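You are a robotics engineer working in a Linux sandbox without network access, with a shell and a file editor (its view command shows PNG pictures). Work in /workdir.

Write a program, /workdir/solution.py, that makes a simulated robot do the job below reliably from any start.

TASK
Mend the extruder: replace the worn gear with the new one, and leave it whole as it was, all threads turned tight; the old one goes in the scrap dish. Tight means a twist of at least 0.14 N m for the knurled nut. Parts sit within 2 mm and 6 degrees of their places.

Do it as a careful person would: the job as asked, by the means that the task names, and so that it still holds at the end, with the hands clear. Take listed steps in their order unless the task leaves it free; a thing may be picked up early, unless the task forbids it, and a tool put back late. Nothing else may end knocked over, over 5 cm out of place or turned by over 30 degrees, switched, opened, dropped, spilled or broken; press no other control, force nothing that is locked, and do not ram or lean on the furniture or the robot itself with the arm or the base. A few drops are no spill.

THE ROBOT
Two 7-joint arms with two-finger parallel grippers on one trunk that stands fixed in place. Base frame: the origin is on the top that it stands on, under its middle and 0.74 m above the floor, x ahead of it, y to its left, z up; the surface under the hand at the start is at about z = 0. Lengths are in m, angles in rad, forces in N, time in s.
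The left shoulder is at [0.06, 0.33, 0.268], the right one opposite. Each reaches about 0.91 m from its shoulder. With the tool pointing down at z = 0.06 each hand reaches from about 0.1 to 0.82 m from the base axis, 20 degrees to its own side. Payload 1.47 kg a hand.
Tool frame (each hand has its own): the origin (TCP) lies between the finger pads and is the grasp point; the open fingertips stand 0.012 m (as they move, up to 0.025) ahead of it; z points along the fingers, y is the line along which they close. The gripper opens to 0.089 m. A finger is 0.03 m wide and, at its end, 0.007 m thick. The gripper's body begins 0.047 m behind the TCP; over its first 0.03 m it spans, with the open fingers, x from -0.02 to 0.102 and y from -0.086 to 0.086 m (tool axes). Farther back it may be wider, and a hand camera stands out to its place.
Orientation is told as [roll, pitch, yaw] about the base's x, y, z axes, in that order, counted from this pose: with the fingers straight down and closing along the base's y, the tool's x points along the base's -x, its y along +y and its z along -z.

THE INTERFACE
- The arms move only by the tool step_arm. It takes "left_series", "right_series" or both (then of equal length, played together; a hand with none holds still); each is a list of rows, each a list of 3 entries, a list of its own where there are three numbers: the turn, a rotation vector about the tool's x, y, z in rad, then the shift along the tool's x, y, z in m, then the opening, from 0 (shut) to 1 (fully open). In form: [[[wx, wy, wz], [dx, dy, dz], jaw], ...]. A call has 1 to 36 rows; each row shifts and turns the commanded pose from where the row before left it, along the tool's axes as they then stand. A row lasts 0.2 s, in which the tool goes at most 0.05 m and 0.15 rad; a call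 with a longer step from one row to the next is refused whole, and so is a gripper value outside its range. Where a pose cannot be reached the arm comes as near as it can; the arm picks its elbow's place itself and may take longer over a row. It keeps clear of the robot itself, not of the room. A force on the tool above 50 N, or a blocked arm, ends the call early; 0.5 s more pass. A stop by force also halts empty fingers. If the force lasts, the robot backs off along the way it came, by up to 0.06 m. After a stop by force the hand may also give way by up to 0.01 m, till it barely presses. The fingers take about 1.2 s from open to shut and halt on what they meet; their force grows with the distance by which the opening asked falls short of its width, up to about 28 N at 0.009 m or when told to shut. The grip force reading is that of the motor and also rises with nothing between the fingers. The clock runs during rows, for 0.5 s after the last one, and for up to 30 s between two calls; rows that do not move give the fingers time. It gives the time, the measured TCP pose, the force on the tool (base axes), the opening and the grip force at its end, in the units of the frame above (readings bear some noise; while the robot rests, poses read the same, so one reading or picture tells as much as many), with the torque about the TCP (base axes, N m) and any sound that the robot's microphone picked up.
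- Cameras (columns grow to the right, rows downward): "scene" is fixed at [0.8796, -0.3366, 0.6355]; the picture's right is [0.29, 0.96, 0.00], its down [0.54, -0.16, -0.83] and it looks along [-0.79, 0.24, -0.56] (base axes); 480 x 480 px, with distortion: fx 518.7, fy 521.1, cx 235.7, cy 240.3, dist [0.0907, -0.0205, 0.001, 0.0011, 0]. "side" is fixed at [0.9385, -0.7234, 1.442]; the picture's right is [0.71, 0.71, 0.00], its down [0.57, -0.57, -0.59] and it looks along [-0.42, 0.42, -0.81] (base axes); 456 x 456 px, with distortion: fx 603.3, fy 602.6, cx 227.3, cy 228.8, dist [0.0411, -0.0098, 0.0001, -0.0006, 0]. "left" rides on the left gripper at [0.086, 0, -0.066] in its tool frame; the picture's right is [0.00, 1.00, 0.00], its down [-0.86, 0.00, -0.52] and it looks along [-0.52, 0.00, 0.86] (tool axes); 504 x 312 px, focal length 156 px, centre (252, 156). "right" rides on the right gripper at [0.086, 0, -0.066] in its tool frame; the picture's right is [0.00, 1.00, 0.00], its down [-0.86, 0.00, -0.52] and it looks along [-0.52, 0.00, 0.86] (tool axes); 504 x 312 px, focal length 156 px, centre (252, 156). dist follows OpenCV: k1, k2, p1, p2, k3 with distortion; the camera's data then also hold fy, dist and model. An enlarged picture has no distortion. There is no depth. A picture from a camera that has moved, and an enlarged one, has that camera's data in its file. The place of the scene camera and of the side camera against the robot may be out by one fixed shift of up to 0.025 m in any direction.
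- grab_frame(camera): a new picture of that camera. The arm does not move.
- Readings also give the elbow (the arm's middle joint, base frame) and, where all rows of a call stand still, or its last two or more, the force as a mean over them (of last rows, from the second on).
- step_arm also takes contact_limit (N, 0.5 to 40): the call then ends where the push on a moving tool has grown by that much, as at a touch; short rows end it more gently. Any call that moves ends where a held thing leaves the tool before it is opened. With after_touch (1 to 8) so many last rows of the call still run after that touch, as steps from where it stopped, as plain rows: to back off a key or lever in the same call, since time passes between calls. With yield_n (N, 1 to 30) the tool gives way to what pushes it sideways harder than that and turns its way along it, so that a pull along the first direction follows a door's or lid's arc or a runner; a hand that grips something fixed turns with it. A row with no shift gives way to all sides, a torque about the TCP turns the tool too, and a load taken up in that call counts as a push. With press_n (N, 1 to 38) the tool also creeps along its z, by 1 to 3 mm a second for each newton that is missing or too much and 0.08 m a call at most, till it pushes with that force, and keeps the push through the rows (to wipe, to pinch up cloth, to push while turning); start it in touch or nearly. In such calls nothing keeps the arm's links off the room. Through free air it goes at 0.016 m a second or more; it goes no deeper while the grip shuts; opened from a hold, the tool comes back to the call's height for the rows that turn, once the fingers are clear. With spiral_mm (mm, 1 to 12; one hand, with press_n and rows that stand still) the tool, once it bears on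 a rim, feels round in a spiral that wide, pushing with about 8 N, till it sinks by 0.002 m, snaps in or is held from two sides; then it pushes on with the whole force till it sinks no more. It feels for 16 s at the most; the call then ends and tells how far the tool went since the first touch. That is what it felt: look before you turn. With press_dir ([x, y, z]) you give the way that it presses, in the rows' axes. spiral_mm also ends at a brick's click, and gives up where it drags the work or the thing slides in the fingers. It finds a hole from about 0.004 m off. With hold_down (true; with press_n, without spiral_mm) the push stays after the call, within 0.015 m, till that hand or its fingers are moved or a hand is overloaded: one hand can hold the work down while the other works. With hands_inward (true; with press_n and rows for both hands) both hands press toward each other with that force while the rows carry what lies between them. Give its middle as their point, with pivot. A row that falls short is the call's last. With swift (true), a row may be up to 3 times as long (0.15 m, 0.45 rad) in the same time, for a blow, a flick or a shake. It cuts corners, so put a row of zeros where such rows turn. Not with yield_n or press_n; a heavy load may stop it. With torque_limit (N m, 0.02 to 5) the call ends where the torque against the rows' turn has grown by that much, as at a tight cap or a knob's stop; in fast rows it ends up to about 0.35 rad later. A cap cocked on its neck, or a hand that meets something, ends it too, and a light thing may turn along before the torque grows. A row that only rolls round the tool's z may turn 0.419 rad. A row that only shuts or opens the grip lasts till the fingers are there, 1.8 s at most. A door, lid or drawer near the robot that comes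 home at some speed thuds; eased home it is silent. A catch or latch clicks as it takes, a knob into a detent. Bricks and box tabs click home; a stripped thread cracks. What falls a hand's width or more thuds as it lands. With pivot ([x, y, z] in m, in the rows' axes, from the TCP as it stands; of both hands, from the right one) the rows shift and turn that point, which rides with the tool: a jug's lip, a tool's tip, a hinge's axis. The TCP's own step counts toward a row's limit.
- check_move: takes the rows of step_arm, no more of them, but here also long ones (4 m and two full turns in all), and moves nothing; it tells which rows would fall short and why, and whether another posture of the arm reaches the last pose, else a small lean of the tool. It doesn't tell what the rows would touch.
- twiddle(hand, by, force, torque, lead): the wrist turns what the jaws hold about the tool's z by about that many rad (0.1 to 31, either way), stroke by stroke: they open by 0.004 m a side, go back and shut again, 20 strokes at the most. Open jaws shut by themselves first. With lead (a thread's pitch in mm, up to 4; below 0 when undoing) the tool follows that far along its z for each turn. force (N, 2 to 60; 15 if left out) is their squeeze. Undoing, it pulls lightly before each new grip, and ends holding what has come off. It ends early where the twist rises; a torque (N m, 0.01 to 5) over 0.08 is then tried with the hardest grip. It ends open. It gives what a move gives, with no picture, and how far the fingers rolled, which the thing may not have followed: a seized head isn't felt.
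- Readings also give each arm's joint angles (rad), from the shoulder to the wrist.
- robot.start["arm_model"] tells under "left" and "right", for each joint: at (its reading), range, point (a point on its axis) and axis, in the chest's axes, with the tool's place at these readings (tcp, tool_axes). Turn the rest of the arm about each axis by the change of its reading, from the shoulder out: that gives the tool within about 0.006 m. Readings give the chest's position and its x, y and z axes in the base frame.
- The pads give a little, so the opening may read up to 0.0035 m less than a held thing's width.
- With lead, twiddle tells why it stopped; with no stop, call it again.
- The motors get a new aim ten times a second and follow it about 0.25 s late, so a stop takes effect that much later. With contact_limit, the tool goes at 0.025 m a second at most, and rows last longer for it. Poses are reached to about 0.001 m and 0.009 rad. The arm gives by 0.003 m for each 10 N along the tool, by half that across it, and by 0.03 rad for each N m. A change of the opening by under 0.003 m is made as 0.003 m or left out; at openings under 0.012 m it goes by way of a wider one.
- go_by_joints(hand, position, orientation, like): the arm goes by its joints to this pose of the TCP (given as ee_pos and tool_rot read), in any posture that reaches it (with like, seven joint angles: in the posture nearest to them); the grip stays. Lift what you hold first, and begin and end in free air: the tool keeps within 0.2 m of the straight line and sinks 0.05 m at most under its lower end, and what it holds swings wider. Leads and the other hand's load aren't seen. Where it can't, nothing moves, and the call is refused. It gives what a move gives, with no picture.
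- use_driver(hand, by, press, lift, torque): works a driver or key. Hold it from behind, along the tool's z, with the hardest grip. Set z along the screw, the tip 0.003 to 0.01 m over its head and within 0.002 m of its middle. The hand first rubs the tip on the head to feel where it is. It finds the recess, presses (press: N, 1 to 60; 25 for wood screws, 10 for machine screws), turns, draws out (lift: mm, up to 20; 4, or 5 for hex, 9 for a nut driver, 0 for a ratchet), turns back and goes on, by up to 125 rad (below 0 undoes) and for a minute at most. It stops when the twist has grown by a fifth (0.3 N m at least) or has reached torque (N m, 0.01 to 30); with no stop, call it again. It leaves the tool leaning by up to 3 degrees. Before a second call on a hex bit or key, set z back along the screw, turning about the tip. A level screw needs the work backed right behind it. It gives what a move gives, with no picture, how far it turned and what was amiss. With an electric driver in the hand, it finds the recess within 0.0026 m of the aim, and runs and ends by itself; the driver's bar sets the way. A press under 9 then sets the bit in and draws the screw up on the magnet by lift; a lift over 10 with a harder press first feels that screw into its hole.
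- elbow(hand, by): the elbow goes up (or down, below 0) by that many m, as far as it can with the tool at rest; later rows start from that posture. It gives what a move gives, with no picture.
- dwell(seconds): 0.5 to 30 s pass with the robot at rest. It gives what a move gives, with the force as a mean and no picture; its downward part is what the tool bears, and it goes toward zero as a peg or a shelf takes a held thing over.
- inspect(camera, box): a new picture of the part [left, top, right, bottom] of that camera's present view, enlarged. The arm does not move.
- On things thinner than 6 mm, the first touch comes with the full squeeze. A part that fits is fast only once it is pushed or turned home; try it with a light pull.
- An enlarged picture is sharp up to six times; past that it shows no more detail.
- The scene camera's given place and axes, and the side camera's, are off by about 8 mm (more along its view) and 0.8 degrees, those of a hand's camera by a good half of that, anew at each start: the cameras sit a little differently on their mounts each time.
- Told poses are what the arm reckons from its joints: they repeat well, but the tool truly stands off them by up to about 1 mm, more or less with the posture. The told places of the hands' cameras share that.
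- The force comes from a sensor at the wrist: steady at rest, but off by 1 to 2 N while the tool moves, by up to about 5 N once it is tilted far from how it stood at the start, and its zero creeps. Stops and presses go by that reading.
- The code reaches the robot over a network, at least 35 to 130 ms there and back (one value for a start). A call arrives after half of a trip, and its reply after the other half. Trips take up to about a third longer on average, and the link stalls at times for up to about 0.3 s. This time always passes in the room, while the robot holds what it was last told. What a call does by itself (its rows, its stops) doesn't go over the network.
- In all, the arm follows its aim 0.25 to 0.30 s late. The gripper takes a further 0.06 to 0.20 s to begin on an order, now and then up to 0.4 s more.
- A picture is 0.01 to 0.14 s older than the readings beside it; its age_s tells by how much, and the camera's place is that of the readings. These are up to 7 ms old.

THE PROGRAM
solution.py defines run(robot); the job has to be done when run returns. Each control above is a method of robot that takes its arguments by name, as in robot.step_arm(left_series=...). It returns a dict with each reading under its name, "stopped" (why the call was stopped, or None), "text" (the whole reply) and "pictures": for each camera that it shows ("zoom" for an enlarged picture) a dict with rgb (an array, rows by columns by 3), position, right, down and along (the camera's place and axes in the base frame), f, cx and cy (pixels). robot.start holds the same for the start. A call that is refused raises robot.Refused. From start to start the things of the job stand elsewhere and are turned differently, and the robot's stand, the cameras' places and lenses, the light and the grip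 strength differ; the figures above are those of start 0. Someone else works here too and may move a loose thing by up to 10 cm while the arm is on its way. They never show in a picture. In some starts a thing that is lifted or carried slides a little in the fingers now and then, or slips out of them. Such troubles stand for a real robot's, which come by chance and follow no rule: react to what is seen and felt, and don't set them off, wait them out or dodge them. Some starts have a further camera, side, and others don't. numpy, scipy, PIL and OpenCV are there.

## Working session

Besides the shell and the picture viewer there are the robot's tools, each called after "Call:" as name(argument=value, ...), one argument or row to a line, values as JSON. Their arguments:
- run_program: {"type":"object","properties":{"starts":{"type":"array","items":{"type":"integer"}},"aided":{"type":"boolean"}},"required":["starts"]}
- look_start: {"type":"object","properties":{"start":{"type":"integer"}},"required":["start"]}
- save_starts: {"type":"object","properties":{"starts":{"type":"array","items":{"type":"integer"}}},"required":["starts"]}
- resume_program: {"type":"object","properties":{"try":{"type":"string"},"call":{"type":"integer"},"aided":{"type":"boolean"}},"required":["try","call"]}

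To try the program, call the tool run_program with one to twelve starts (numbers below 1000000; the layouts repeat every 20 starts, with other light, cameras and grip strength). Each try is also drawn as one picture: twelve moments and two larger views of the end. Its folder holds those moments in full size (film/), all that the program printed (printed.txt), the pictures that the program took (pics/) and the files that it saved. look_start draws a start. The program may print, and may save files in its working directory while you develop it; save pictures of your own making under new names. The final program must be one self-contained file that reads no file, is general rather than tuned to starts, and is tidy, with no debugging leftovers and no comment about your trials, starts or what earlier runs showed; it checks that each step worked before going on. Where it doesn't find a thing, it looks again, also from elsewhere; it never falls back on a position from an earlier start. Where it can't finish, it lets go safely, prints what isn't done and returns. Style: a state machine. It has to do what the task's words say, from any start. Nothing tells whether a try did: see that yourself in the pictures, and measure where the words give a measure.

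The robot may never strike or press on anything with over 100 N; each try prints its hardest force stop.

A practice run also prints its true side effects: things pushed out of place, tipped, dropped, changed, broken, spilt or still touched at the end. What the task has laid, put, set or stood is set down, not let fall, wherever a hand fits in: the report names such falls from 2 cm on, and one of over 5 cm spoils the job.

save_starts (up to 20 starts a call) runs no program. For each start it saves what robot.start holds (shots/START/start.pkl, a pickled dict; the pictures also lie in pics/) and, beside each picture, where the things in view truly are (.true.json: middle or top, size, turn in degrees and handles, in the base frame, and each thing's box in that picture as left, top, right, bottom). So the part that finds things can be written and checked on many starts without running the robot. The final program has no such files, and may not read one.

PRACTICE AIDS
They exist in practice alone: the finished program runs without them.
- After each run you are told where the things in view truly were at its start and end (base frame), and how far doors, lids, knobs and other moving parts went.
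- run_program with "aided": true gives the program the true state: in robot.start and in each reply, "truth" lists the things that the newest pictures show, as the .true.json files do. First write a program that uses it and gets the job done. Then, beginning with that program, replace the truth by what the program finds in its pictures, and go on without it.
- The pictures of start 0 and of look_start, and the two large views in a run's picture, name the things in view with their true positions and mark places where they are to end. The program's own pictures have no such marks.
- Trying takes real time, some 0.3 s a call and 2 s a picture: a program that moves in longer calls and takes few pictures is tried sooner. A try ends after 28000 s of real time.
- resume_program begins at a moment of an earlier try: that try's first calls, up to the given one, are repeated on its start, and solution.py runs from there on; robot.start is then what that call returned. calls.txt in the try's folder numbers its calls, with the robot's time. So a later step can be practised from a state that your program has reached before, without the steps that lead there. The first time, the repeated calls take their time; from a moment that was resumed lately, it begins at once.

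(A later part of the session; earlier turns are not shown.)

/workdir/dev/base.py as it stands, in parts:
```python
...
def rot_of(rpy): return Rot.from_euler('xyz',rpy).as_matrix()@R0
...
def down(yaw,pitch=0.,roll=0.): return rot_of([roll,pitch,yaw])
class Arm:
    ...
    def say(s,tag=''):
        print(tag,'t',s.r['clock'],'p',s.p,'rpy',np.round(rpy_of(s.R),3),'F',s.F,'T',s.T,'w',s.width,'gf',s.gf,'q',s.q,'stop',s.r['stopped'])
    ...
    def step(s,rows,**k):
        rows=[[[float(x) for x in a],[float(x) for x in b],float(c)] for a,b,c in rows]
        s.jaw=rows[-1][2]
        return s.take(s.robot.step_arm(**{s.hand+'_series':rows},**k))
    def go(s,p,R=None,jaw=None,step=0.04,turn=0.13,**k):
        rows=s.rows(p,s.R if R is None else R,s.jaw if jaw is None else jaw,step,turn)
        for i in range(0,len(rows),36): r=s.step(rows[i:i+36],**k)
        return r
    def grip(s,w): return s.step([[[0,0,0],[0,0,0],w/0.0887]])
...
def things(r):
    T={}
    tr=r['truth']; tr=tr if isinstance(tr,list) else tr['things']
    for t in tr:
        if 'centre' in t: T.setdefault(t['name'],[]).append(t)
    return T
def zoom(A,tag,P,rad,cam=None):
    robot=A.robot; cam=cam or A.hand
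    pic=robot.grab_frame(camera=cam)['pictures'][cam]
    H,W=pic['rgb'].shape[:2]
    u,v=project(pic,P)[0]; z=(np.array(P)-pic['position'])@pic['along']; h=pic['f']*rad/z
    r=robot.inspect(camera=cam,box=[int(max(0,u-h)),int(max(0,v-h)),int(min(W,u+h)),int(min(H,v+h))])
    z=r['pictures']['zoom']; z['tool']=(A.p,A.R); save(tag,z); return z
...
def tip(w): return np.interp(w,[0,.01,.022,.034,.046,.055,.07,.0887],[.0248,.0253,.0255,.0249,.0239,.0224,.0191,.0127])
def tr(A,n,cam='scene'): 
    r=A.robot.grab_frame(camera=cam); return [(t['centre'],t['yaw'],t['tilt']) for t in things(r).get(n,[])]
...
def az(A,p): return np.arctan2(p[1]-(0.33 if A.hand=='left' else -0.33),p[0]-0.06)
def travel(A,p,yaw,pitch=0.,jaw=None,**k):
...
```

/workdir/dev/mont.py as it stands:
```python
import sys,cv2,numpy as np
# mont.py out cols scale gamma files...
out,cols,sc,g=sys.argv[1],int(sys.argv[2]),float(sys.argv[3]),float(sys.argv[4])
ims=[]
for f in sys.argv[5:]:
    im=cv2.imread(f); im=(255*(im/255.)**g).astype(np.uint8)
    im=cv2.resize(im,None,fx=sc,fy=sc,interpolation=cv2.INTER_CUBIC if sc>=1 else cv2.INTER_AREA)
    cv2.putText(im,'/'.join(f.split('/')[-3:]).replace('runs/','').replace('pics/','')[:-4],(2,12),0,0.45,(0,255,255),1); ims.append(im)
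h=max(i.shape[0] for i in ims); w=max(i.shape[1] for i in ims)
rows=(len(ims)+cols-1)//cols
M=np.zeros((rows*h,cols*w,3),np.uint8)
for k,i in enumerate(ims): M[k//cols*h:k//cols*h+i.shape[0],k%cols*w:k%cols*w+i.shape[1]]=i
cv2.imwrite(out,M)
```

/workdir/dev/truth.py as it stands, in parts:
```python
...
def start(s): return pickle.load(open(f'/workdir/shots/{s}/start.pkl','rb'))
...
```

```bash
cd /workdir; python3 dev/mont.py dev/m.png 3 1.3 0.6 runs/007_start0/[dv]?.png; head -14 runs/007_start0/printed.txt | cut -c1-220
```

```text
 t 426.2 p [ 0.2813 -0.1837  0.1516] rpy [ 0.007  0.    -1.559] F [-0.1  0.6 -0.6] T [-0.09 -0.03 -0.02] w 0.022 gf 27.5 q [ 1.199  0.368 -0.037  1.787  0.007  0.984  2.744] stop None
over t 431.1 p [ 0.4202 -0.1101  0.1595] rpy [0.002 0.002 1.923] F [ 0.3  0.5 -0.9] T [-0.07  0.02 -0.01] w 0.022 gf 27.9 q [ 0.627  0.405  0.3    1.73  -0.134  1.025 -0.246] stop None
elbow t 432.1 p [ 0.4202 -0.1103  0.16  ] rpy [0.    0.004 1.923] F [ 0.   0.6 -0.7] T [-0.09 -0.01  0.  ] w 0.022 gf 28.1 q [ 0.627  0.403  0.3    1.73  -0.134  1.025 -0.244] stop None
['left hand out of reach, approached as far as the arm can: row 1'] 1.5175387859344482
put t 435.6 p [ 0.4199 -0.1095  0.0275] rpy [ 0.002 -0.002  1.923] F [0.1 0.4 0.1] T [-0.1  -0.04 -0.01] w 0.022 gf 27.6 q [ 0.654  0.616  0.255  1.819 -0.216  0.737 -0.194] stop stopped in row 7 (left hand): the force o
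[([0.419, -0.109, 0.007], 20.0, 0), ([0.419, -0.05, 0.007], -71.0, 0)] [([0.269, -0.15, 0.08], 110.0, 0)]
 t 443.8 p [ 0.2693 -0.1509  0.098 ] rpy [0.003 0.002 1.922] F [ 0.   0.4 -0.4] T [-0.07 -0.02  0.  ] w 0.0699 gf 0.0 q [ 0.796  0.368  0.389  1.991 -0.183  0.815  0.068] stop None
cover t 445.8 p [ 0.2693 -0.1509  0.0982] rpy [0.003 0.002 1.922] F [ 0.   0.4 -0.1] T [-0.04 -0.01  0.01] w 0.046 gf 27.3 q [ 0.794  0.368  0.389  1.991 -0.183  0.815  0.068] stop None
lift t 448.9 p [ 0.269  -0.1507  0.1179] rpy [0.003 0.002 1.922] F [ 0.4  0.3 -1. ] T [-0.05  0.02  0.  ] w 0.046 gf 27.6 q [ 0.787  0.332  0.4    1.977 -0.164  0.862  0.054] stop None
[([0.269, -0.15, 0.129], 110.0, 0)] [([0.27, -0.153, 0.045], 110.0, 0)]
over t 453.0 p [ 0.4002 -0.2196  0.1601] rpy [-0.002  0.003  1.92 ] F [-0.2  0.6 -0.8] T [-0.09 -0.05 -0.01] w 0.046 gf 27.3 q [ 0.794  0.696  0.333  1.285 -0.229  1.194 -0.084] stop None
elbow t 453.9 p [ 0.4001 -0.2197  0.1601] rpy [-0.002  0.003  1.92 ] F [-0.2  0.7 -0.7] T [-0.08 -0.04 -0.01] w 0.046 gf 27.3 q [ 0.794  0.696  0.333  1.285 -0.229  1.194 -0.084] stop None
['left hand out of reach, approached as far as the arm can: row 1'] 1.737511157989502
put t 457.5 p [ 0.4004 -0.2196  0.0238] rpy [0.   0.   1.92] F [-0.2  0.5 -0.1] T [-0.11 -0.05 -0.02] w 0.046 gf 27.2 q [ 0.806  0.871  0.291  1.389 -0.281  0.923 -0.052] stop stopped in row 6 (left hand): the force on t
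```

View /workdir/dev/m.png

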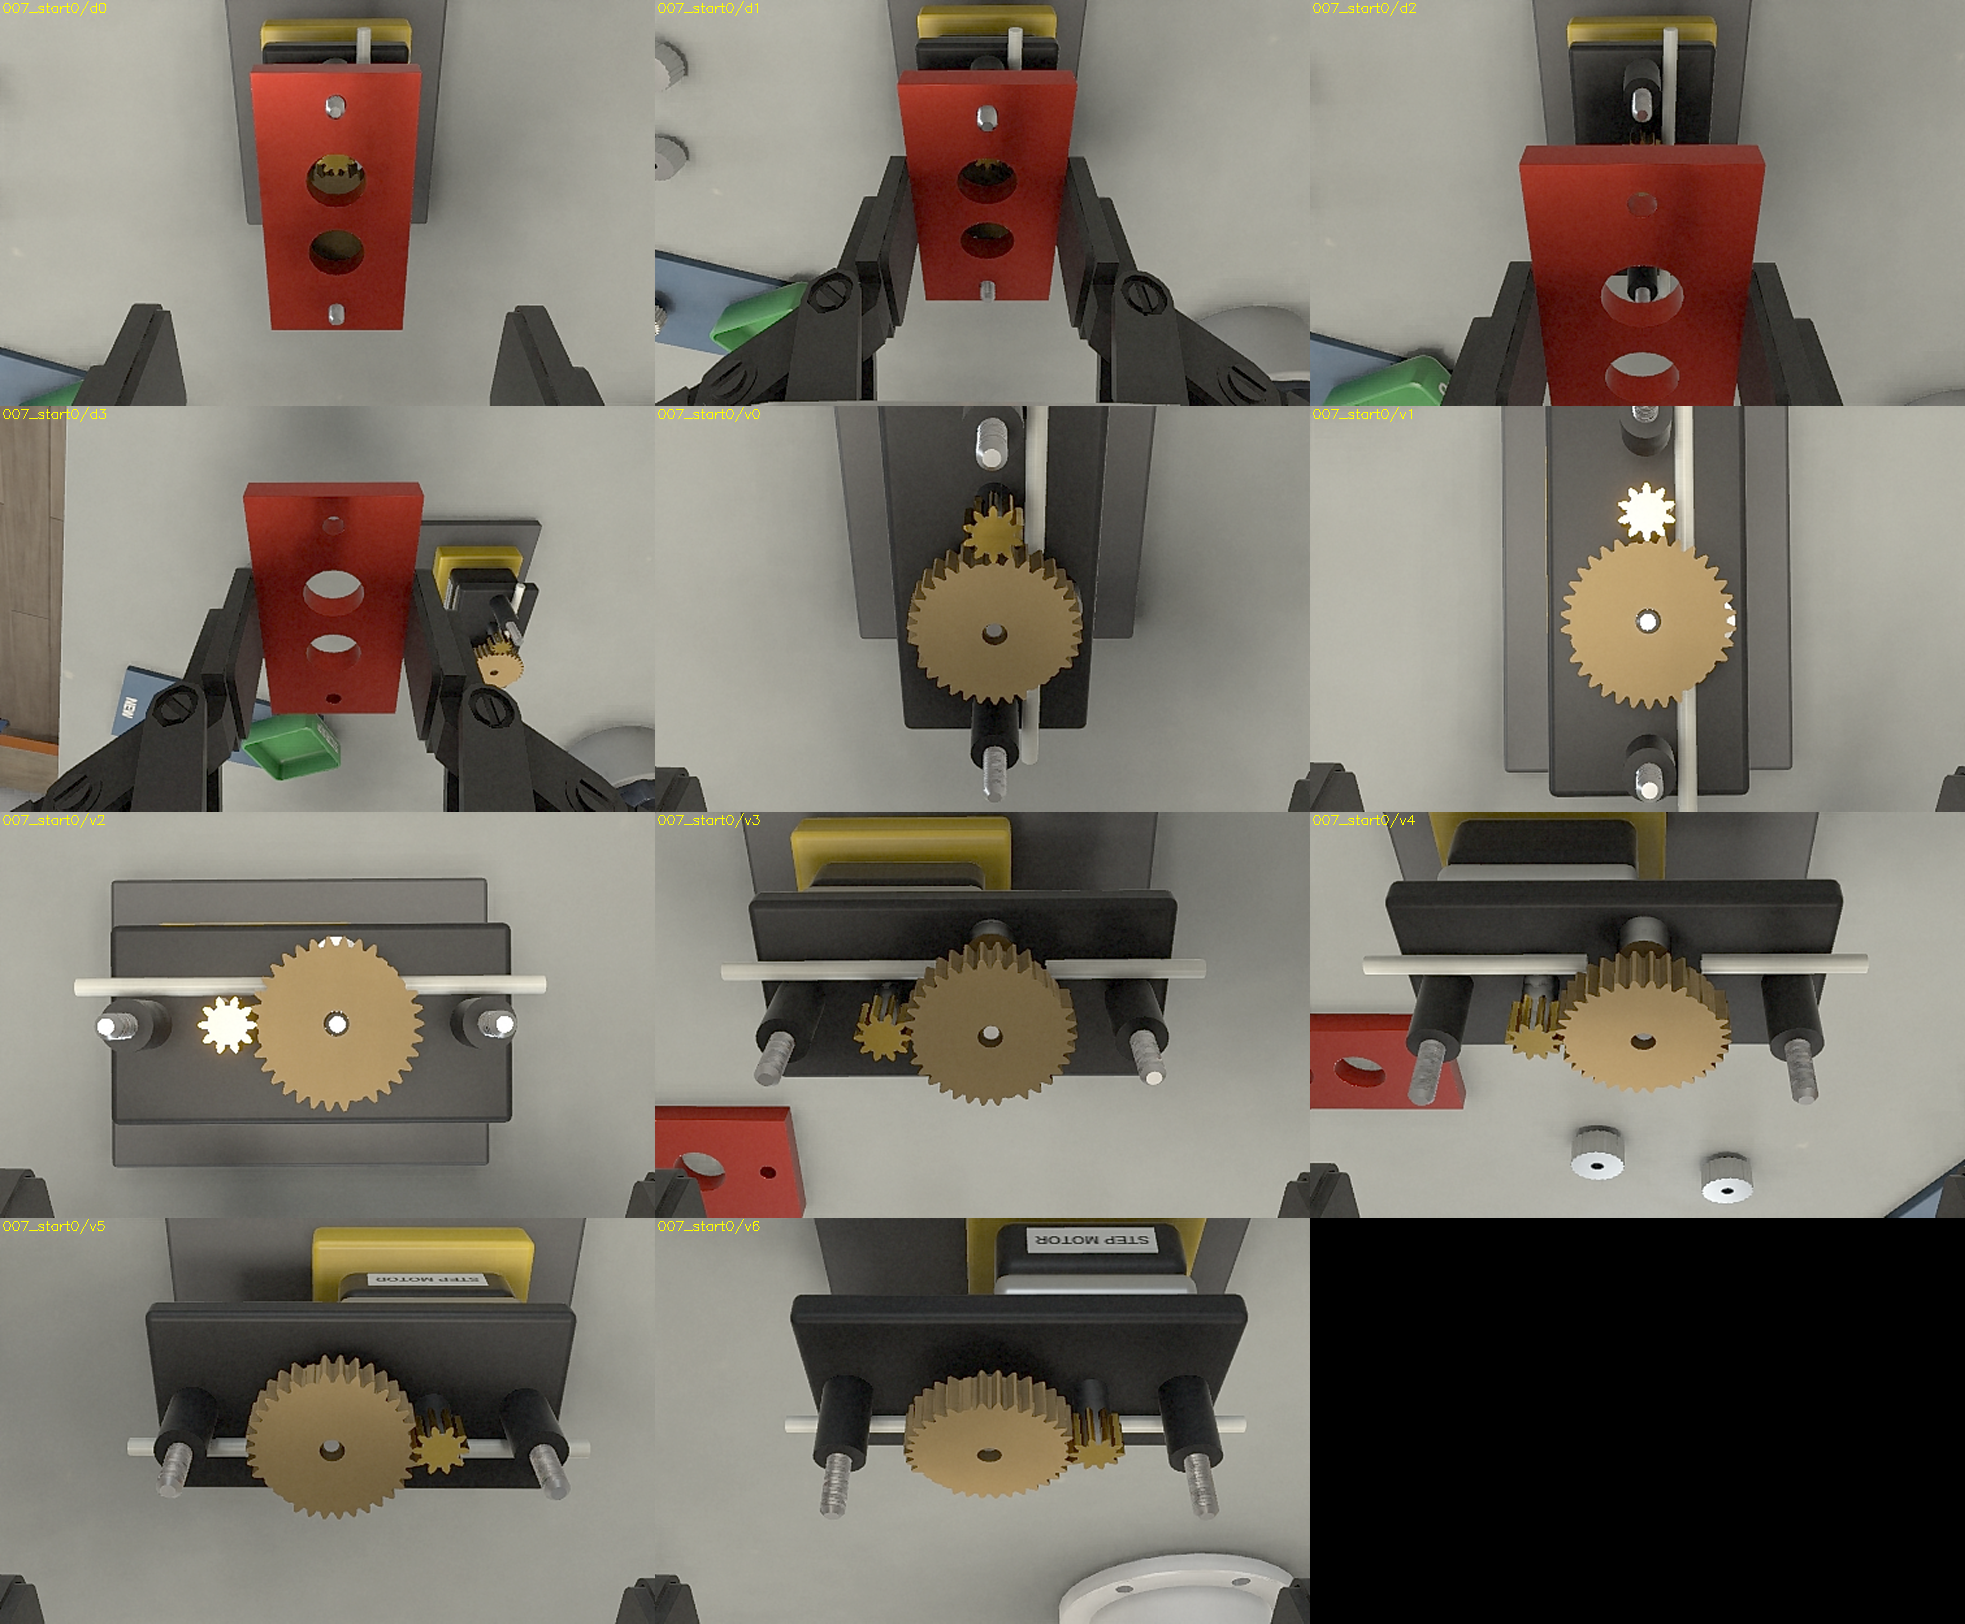

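```bash
cd /workdir; cat > dev/e6.py <<'EOF'
def run(robot):
    A=Arm(robot,'left'); B=Arm(robot,'right')
    A.say()
    g=np.array([0.267,-0.1443,0.07]); R=down(1.92)
    travel(A,[g[0],g[1],0.14],1.92,jaw=0.05/0.0887)
    A.go([g[0],g[1],0.0675+tip(.034)],R,step=0.005,contact_limit=5); A.say()
    A.grip(0); A.say('gear'); zoom(A,'d1',g,0.03)
    for i in range(5):
        A.go(A.p+[0,0,0.004],step=0.002,contact_limit=8); A.say('lift')
    A.go(A.p+[0,0,0.03]); zoom(A,'d2',A.p-[0,0,0.02],0.03)
    print(tr(A,'worn gear'),tr(A,'extruder'))
    travel(A,[0.40,-0.2,0.22],1.92)
    G=A.p-[0,0,0.025]
    travel(B,[0.42,-0.42,0.25],1.57); B.say('B')
    R=down(1.57,-0.9); along=R@np.array([-0.52,0,0.86]); p=G-along*0.22-R@np.array([0.086,0,-0.066]); print(p)
    travel(B,p,1.57,-0.9); B.say('B')
    zoom(B,'d3',G,0.03)
    travel(B,[0.40,-0.52,0.30],0); B.say('B')
    D=[0.332,0.079]
    travel(A,[D[0],D[1],0.14],2.356); zoom(A,'d4',[D[0],D[1],0.02],0.07)
    A.go([D[0],D[1],0.05]); A.go([D[0],D[1],0.03],step=0.002,contact_limit=3); A.say('put')
    A.grip(0.042); A.go([D[0],D[1],0.16]); A.grip(0.0887); print(tr(A,'worn gear'),tr(A,'scrap dish'))
    for i,(g,yaw,pitch) in enumerate([(g,1.92,0),(g,0.35,0.55),(g,0.35,0),(g,3.49,-0.4),(np.array([0.434,0.093,0.02]),1.,0.55),(np.array([0.434,0.093,0.02]),1.,0),(np.array([0.434,0.093,0.02]),3.,-0.6)]):
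        R=down(yaw,pitch)
        along=R@np.array([-0.52,0,0.86]); 
        cam=g-along*0.15
        p=cam-R@np.array([0.086,0,-0.066])
        p[2]=max(p[2],g[2]+0.045)
        travel(A,[p[0],p[1],0.16],yaw,pitch); A.go(p,R); A.say(i)
        zoom(A,f'v{i}',g,0.035)
        A.go([p[0],p[1],0.16],R)
EOF
(echo "import time"; cat dev/base.py dev/e6.py) > solution.py; tail -1 runs/007_start0/calls.txt
```

```text
147 493.5 s step_arm
```

Call:
resume_program(
  try="007_start0",
  call=147,
  aided=true,
)

```text
start 0: the program ran to its end; ended at 572 s after 66 calls; force stops 0; side effects: none; picture: runs/008_start0/film.png
truly, at the start (base frame, m): extruder middle [0.271, -0.154, 0.045], turned 110.0 degrees; new gear middle [0.434, 0.093, 0.015], turned 76.0 degrees; extruder cover middle [0.269, -0.15, 0.08], turned 110.0 degrees; knurled nut middle [0.282, -0.185, 0.09], turned 110.0 degrees; knurled nut middle [0.257, -0.115, 0.09], turned 110.0 degrees; worn gear middle [0.267, -0.145, 0.067], turned 110.0 degrees; scrap dish top [0.332, 0.079, 0.01], turned 135.0 degrees; parts board middle [0.409, 0.098, 0.009], turned 87.0 degrees; scrap dish middle [0.332, 0.079, 0.017], turned -45.0 degrees
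truly, at the end (base frame, m): extruder middle [0.27, -0.153, 0.045], turned 110.0 degrees; new gear middle [0.434, 0.093, 0.015], turned 76.0 degrees; extruder cover middle [0.399, -0.218, 0.004], turned 110.0 degrees; knurled nut middle [0.419, -0.109, 0.007], turned 20.0 degrees; knurled nut middle [0.419, -0.05, 0.007], turned -71.0 degrees; worn gear middle [0.333, 0.078, 0.019], turned 136.0 degrees; scrap dish top [0.332, 0.079, 0.01], turned 135.0 degrees; parts board middle [0.409, 0.098, 0.009], turned 87.0 degrees; scrap dish middle [0.332, 0.079, 0.017], turned -45.0 degrees
8  0.1131] rpy [-0.003 -0.002  1.922] F [-0.1  0.6 -0.6] T [-0.09 -0.03  0.  ] w 0.0344 gf 27.8 q [ 1.285  0.298 -0.133  2.012  0.049  0.836 -0.093] stop None
[([0.268, -0.143, 0.116], 111.0, 0)] [([0.27, -0.153, 0.045], 110.0, 0)]
B t 514.2 p [ 0.4195 -0.4196  0.2486] rpy [0.005 0.003 1.576] F [ 0.4  0.5 -0.5] T [-0.08  0.1   0.01] w 0.0887 gf 0.1 q [-0.695 -0.375  0.401  2.321  0.15   1.176  1.189] stop None
[ 0.3992 -0.3145  0.2495]
B t 516.3 p [ 0.4003 -0.3142  0.2504] rpy [-0.014 -0.901  1.578] F [ 0.4  0.8 -0.4] T [-0.05  0.08  0.09] w 0.0887 gf 0.1 q [-0.614 -0.22   0.127  2.365  0.792  1.546  0.819] stop None
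B t 520.8 p [ 0.3991 -0.5202  0.2999] rpy [ 0.005  0.004 -0.004] F [ 0.5  0.1 -0.3] T [-0.01  0.11 -0.01] w 0.0887 gf 0.0 q [-1.225 -0.375  0.602  2.135  0.216  1.333  2.436] stop None
put t 526.3 p [0.3331 0.0783 0.045 ] rpy [-0.002 -0.003  2.358] F [-0.3  0.8  0. ] T [-0.1  -0.05  0.  ] w 0.0344 gf 27.7 q [ 1.1    0.054 -0.349  2.602  0.035  0.494 -0.065] stop stopped in row 5 (left hand): the force on the tool changed by as much as was asked; the commanded pose now lies on the row's line, as far along as the tool got
[([0.333, 0.078, 0.019], 136.0, 0)] [([0.332, 0.079, 0.017], -45.0, 0)]
0 t 533.5 p [ 0.2646 -0.1364  0.133 ] rpy [-0.002 -0.002  1.925] F [ 0.1  0.1 -0.1] T [-0.04  0.    0.  ] w 0.0883 gf 0.0 q [ 1.299  0.244 -0.148  2.025  0.044  0.878 -0.091] stop None
1 t 539.6 p [ 0.3047 -0.1314  0.1202] rpy [-0.002  0.546  0.356] F [-0.2  0.   0.5] T [ 0.   -0.09  0.02] w 0.0883 gf 0.1 q [ 0.906  0.428 -0.028  1.831  0.581  1.148 -2.222] stop None
2 t 543.2 p [ 0.2738 -0.1422  0.1334] rpy [-0.002 -0.003  0.349] F [-0.2  0.8 -0.9] T [-0.11 -0.03  0.01] w 0.0883 gf 0.0 q [ 1.178  0.265 -0.031  1.99   0.005  0.883 -1.649] stop None
3 t 551.1 p [ 0.2831 -0.1386  0.1314] rpy [ 0.002 -0.394 -2.794] F [ 0.5  0.2 -0.2] T [-0.03  0.06  0.01] w 0.0883 gf 0.0 q [ 1.314  0.365 -0.375  1.894  0.583  1.094  0.981] stop None
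4 t 559.3 p [0.4562 0.1266 0.0701] rpy [-0.004  0.546  1.   ] F [-0.2  0.2 -0.2] T [-0.03 -0.05  0.02] w 0.0883 gf 0.0 q [ 1.037  0.445 -0.841  2.147  0.942  1.159 -2.536] stop None
5 t 563.5 p [0.4382 0.1    0.0824] rpy [0.007 0.004 1.   ] F [0.2 0.2 0. ] T [-0.03  0.    0.01] w 0.0883 gf 0.0 q [ 1.396  0.225 -0.852  2.318  0.271  0.7   -1.794] stop None
6 t 570.5 p [0.463  0.0887 0.0762] rpy [ 0.    -0.599  2.995] F [0.3 0.3 0. ] T [-0.04  0.03  0.04] w 0.0883 gf 0.1 q [ 1.07   0.852 -0.85   1.545  0.642  1.667 -0.091] stop None
```

```bash
cd /workdir; python3 dev/mont.py dev/m.png 3 1.3 0.6 runs/008_start0/[dv]?.png; head -14 runs/008_start0/printed.txt | cut -c1-220
```

```text
 t 493.5 p [ 0.2824 -0.1379  0.1618] rpy [ 0.005 -0.402 -2.789] F [ 0.2  1.  -0.1] T [-0.13  0.    0.05] w 0.0883 gf 0.1 q [ 1.248  0.309 -0.305  1.874  0.532  1.141  1.037] stop None
 t 499.9 p [ 0.267  -0.1441  0.0929] rpy [-0.003 -0.001  1.923] F [ 0.1  0.7 -0.2] T [-0.1   0.01  0.01] w 0.0503 gf 0.1 q [ 1.286  0.335 -0.133  2.026  0.058  0.787 -0.099] stop None
gear t 501.3 p [ 0.2669 -0.1442  0.0932] rpy [-0.004 -0.002  1.921] F [0.  0.9 0. ] T [-0.14  0.01  0.01] w 0.0344 gf 28.0 q [ 1.286  0.335 -0.133  2.026  0.058  0.787 -0.099] stop None
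lift t 502.9 p [ 0.2666 -0.144   0.0973] rpy [-0.004 -0.002  1.923] F [ 0.   0.3 -0.7] T [-0.06 -0.01  0.  ] w 0.0344 gf 28.3 q [ 1.286  0.326 -0.133  2.023  0.056  0.798 -0.098] stop None
lift t 504.2 p [ 0.2665 -0.1438  0.1006] rpy [-0.004 -0.002  1.923] F [ 0.1  0.6 -0.3] T [-0.09  0.    0.  ] w 0.0344 gf 27.5 q [ 1.286  0.321 -0.133  2.021  0.054  0.805 -0.096] stop None
lift t 505.5 p [ 0.2665 -0.1442  0.1048] rpy [-0.004 -0.002  1.923] F [ 0.1  0.8 -0.6] T [-0.13 -0.01  0.  ] w 0.0344 gf 27.9 q [ 1.286  0.312 -0.133  2.018  0.052  0.815 -0.094] stop None
lift t 506.7 p [ 0.2665 -0.1438  0.1086] rpy [-0.004 -0.002  1.923] F [ 0.   0.5 -0.6] T [-0.07 -0.02  0.  ] w 0.0344 gf 27.7 q [ 1.286  0.305 -0.133  2.016  0.051  0.826 -0.094] stop None
lift t 508.0 p [ 0.2669 -0.1438  0.1131] rpy [-0.003 -0.002  1.922] F [-0.1  0.6 -0.6] T [-0.09 -0.03  0.  ] w 0.0344 gf 27.8 q [ 1.285  0.298 -0.133  2.012  0.049  0.836 -0.093] stop None
[([0.268, -0.143, 0.116], 111.0, 0)] [([0.27, -0.153, 0.045], 110.0, 0)]
B t 514.2 p [ 0.4195 -0.4196  0.2486] rpy [0.005 0.003 1.576] F [ 0.4  0.5 -0.5] T [-0.08  0.1   0.01] w 0.0887 gf 0.1 q [-0.695 -0.375  0.401  2.321  0.15   1.176  1.189] stop None
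[ 0.3992 -0.3145  0.2495]
B t 516.3 p [ 0.4003 -0.3142  0.2504] rpy [-0.014 -0.901  1.578] F [ 0.4  0.8 -0.4] T [-0.05  0.08  0.09] w 0.0887 gf 0.1 q [-0.614 -0.22   0.127  2.365  0.792  1.546  0.819] stop None
B t 520.8 p [ 0.3991 -0.5202  0.2999] rpy [ 0.005  0.004 -0.004] F [ 0.5  0.1 -0.3] T [-0.01  0.11 -0.01] w 0.0887 gf 0.0 q [-1.225 -0.375  0.602  2.135  0.216  1.333  2.436] stop None
put t 526.3 p [0.3331 0.0783 0.045 ] rpy [-0.002 -0.003  2.358] F [-0.3  0.8  0. ] T [-0.1  -0.05  0.  ] w 0.0344 gf 27.7 q [ 1.1    0.054 -0.349  2.602  0.035  0.494 -0.065] stop stopped in row 5 (left hand): the force 
```

View /workdir/dev/m.png

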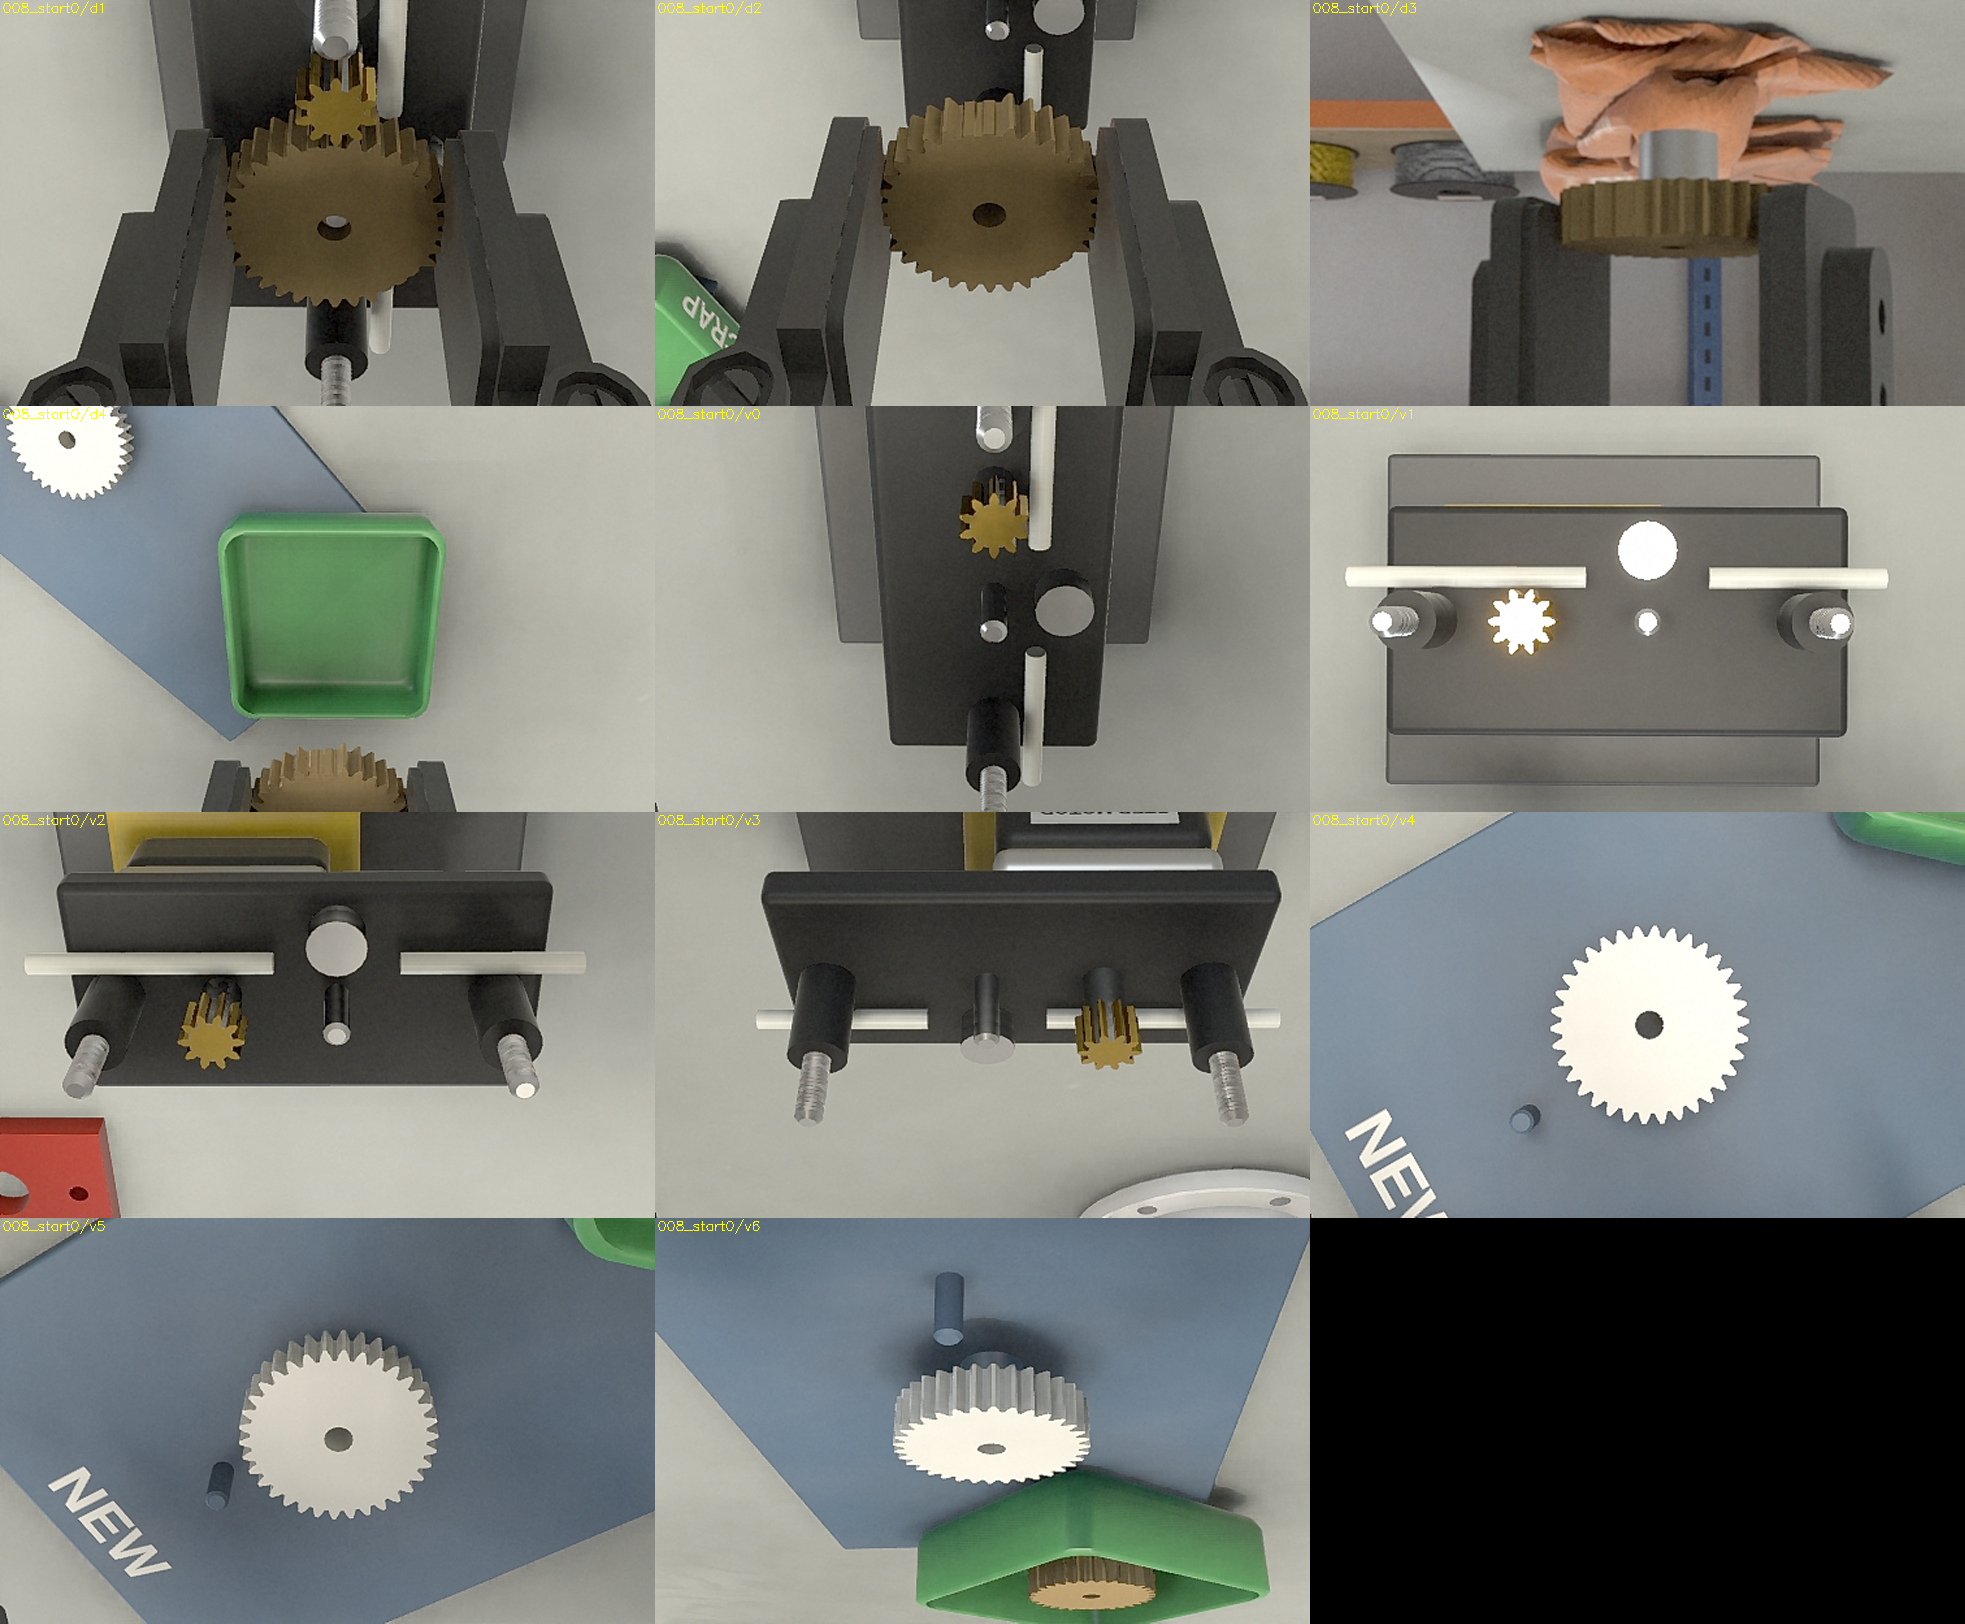

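```bash
cd /workdir; cat > dev/t1.py <<'EOF'
import sys,glob; sys.path.insert(0,'dev')
from base import *; from truth import *
for f in sorted(glob.glob('runs/00[78]*/[dv]?.pkl')):
    z=pickle.load(open(f,'rb')); p,R=z['tool']
    C=np.stack([z['right'],z['down'],z['along']],1)
    print(f[5:],R.T@(z['position']-p),(R.T@C).T.ravel(),z['f'],z['cx'],z['cy'])
for s in range(0,20,3):
    d=start(s)
    for h in('left','right'):
        z=d['pictures'][h]; p=np.array(d[h+'_ee_pos']);R=rot_of(d[h+'_tool_rot']); C=np.stack([z['right'],z['down'],z['along']],1)
        print(s,h,R.T@(z['position']-p),(R.T@C).T.ravel(),z['f'],z['cx'],z['cy'],z['rgb'].shape)
EOF
python3 dev/t1.py
```

```text
007_start0/d0.pkl [ 0.0868  0.0009 -0.0657] [-0.0034  1.      0.0007 -0.8552 -0.0026 -0.5182 -0.5182 -0.0023  0.8553] 441.2 257.7 158.8
007_start0/d1.pkl [ 0.0864  0.0005 -0.0654] [-0.0018  1.      0.0009 -0.8552 -0.0011 -0.5182 -0.5182 -0.0018  0.8553] 303.3 253.9 76.0
007_start0/d2.pkl [ 0.0867  0.0006 -0.0664] [-0.0028  1.      0.0008 -0.856  -0.002  -0.5169 -0.5168 -0.0022  0.8561] 414.8 253.3 141.3
007_start0/d3.pkl [ 0.0858  0.0009 -0.0655] [-0.0015  0.9999  0.0035 -0.8566  0.0005 -0.516  -0.516  -0.0038  0.8566] 305.2 254.9 80.5
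007_start0/v0.pkl [ 0.0865  0.0012 -0.0654] [-0.0023  1.      0.0019 -0.8553 -0.001  -0.5181 -0.5182 -0.0029  0.8553] 591.9 259.6 156.0
007_start0/v1.pkl [ 0.0854  0.0008 -0.0654] [-0.0022  1.      0.0008 -0.855  -0.0014 -0.5187 -0.5188 -0.0018  0.8549] 584.7 257.6 154.1
007_start0/v2.pkl [ 0.087   0.0002 -0.065 ] [-0.0011  1.0001 -0.0022 -0.854  -0.002  -0.5204 -0.5205  0.0012  0.8539] 584.7 257.6 154.1
007_start0/v3.pkl [ 0.0871  0.0005 -0.0652] [-0.003   1.0001 -0.0013 -0.8555 -0.0032 -0.5177 -0.5177 -0.0004  0.8555] 584.7 255.8 154.1
007_start0/v4.pkl [ 0.0877  0.0005 -0.0655] [-0.0033  1.      0.0008 -0.8553 -0.0024 -0.5182 -0.5182 -0.0025  0.8553] 591.9 255.8 148.4
007_start0/v5.pkl [ 0.0855 -0.0003 -0.0654] [-0.0026  1.      0.0007 -0.8571 -0.0018 -0.5152 -0.5152 -0.0019  0.8571] 584.7 250.1 154.1
007_start0/v6.pkl [ 0.085  -0.0003 -0.0659] [-0.0025  1.     -0.0009 -0.8576 -0.0026 -0.5145 -0.5145 -0.0005  0.8574] 584.7 250.1 154.1
008_start0/d1.pkl [ 0.0862  0.0003 -0.0654] [-0.0007  1.0001  0.0008 -0.8554 -0.0003 -0.5181 -0.518  -0.0011  0.8553] 630.3 254.0 12.2
008_start0/d2.pkl [ 0.0864  0.0004 -0.0666] [-0.0013  1.0001  0.0018 -0.8567 -0.0003 -0.5159 -0.5159 -0.0022  0.8566] 622.2 254.0 4.0
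008_start0/d3.pkl [ 0.0868  0.     -0.0664] [-0.0016  1.0001  0.0027 -0.8555  0.     -0.5178 -0.5178 -0.0032  0.8555] 1155.6 244.6 163.4
008_start0/d4.pkl [ 0.0866  0.0006 -0.0655] [-0.0032  1.      0.0031 -0.8551 -0.0011 -0.5184 -0.5185 -0.0043  0.8551] 453.6 250.5 209.9
008_start0/v0.pkl [ 0.0857  0.001  -0.0648] [-0.0023  1.      0.0012 -0.8546 -0.0013 -0.5192 -0.5192 -0.0022  0.8546] 664.8 254.1 158.1
008_start0/v1.pkl [ 0.0865  0.0007 -0.0649] [-0.0016  1.0001 -0.0027 -0.8549 -0.0028 -0.519  -0.5189  0.0015  0.8548] 674.1 252.0 156.0
008_start0/v2.pkl [ 0.0871  0.0004 -0.0648] [-0.0013  1.     -0.0019 -0.8546 -0.0022 -0.5192 -0.5192  0.0009  0.8547] 674.1 254.2 151.7
008_start0/v3.pkl [ 0.0863 -0.0004 -0.065 ] [-0.0018  1.      0.0021 -0.8564 -0.0004 -0.5163 -0.5163 -0.0026  0.8563] 664.8 252.0 153.9
008_start0/v4.pkl [ 0.0867  0.0009 -0.0649] [-0.0027  1.     -0.0016 -0.8549 -0.0031 -0.5188 -0.5188 -0.      0.8549] 674.1 256.3 156.0
008_start0/v5.pkl [ 0.0871  0.0007 -0.0656] [-0.0012  1.      0.0013 -0.8549 -0.0004 -0.5188 -0.5188 -0.0017  0.8548] 674.1 260.7 151.7
008_start0/v6.pkl [ 0.0859  0.0001 -0.0654] [-0.0015  1.0001  0.0018 -0.857  -0.0002 -0.5152 -0.5153 -0.0023  0.857 ] 674.1 252.0 151.7
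0 left [ 0.0873 -0.0001 -0.0655] [-0.001   1.     -0.0012 -0.8553 -0.0015 -0.5182 -0.5182  0.0005  0.8553] 155.6 252.0 156.0 (312, 504, 3)
0 right [ 0.086   0.0001 -0.0656] [-0.0026  1.     -0.0013 -0.8552 -0.0029 -0.5184 -0.5184 -0.0002  0.8552] 155.6 252.0 156.0 (312, 504, 3)
3 left [ 0.086  -0.0003 -0.0653] [ 0.002   1.      0.0006 -0.8544  0.0021 -0.5195 -0.5195  0.0004  0.8544] 155.6 252.0 156.0 (312, 504, 3)
3 right [ 0.0868  0.0006 -0.066 ] [ 0.0012  1.     -0.0003 -0.8555  0.0009 -0.5178 -0.5178  0.0009  0.8555] 155.6 252.0 156.0 (312, 504, 3)
6 left [ 0.087  -0.0001 -0.0651] [ 0.0007  1.      0.0002 -0.8563  0.0006 -0.5166 -0.5166  0.0001  0.8563] 155.6 252.0 156.0 (312, 504, 3)
6 right [ 0.086   0.     -0.0661] [-0.0011  1.      0.     -0.8562 -0.001  -0.5166 -0.5166 -0.0006  0.8562] 155.6 252.0 156.0 (312, 504, 3)
9 left [ 0.0868  0.0004 -0.0657] [-0.0014  1.     -0.001  -0.8547 -0.0017 -0.5191 -0.5191  0.0002  0.8547] 155.6 252.0 156.0 (312, 504, 3)
9 right [ 0.0864 -0.0006 -0.0659] [-0.0022  1.     -0.0006 -0.8553 -0.0023 -0.518  -0.518  -0.0007  0.8553] 155.6 252.0 156.0 (312, 504, 3)
12 left [ 0.0854 -0.0004 -0.0652] [-0.0014  1.     -0.0006 -0.8556 -0.0014 -0.5176 -0.5176 -0.0002  0.8556] 155.6 252.0 156.0 (312, 504, 3)
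12 right [ 0.0867  0.0004 -0.0658] [-0.0013  1.     -0.0007 -0.8562 -0.0014 -0.5166 -0.5166 -0.      0.8562] 155.6 252.0 156.0 (312, 504, 3)
15 left [ 0.0859  0.0003 -0.0656] [ 0.0004  1.      0.0011 -0.8559  0.001  -0.5169 -0.5169 -0.0007  0.8559] 155.6 252.0 156.0 (312, 504, 3)
15 right [ 0.087  -0.0004 -0.0656] [ 0.0025  1.      0.0011 -0.855   0.0026 -0.5188 -0.5188  0.0003  0.855 ] 155.6 252.0 156.0 (312, 504, 3)
18 left [ 0.0858 -0.0004 -0.0652] [-0.0023  1.     -0.0015 -0.8555 -0.0027 -0.5178 -0.5178  0.      0.8555] 155.6 252.0 156.0 (312, 504, 3)
18 right [ 0.0867  0.0008 -0.0661] [-0.0028  1.     -0.0005 -0.8558 -0.0026 -0.5172 -0.5172 -0.001   0.8558] 155.6 252.0 156.0 (312, 504, 3)
```

```bash
cd /workdir; cat > dev/e7.py <<'EOF'
def run(robot):
    T=things(robot.start)
    A=Arm(robot,'left'); B=Arm(robot,'right')
    B.go([0.40,-0.52,0.30])
    c=np.array(T['extruder cover'][0]['centre']); cy=np.radians(T['extruder cover'][0]['yaw'])
    json.dump(T,open('T.json','w'))
    a=az(A,c)
    k=0
    for rel,pitch,h in [(0.8,0,0.06),(1.9,0,0.06),(3.1,0,0.06),(4.3,0,0.06),(5.5,0,0.06),(4.3,0.35,0.06),(3.1,-0.35,0.06),(1.6,0.35,0.06),(1.6,-0.3,0.06),(2.4,0,0.11),(2.4,0,0.045)]:
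        travel(A,c+[0,0,h+0.01],a+rel,pitch); A.say(k)
        z=zoom(A,f'v{k:02d}',c,0.05); k+=1
    k=0
    for ax in (0,2):
        d=np.zeros(3); d[ax]=0.0002
        for sg in (1,1,1,1,1,1,-1,-1,-1,-1,-1,-1):
            A.step([[[0,0,0],d*sg,1]]); z=zoom(A,f's{k:02d}',c,0.05); k+=1
    for i in range(8):
        d=np.random.RandomState(i).randn(3)*0.005
        A.step([[[0,0,0],d,1],[[0,0,0],-d,1]]); z=zoom(A,f's{k:02d}',c,0.05); k+=1
EOF
(echo "import time"; cat dev/base.py dev/e7.py) > solution.py
```

```text
(no output)
```

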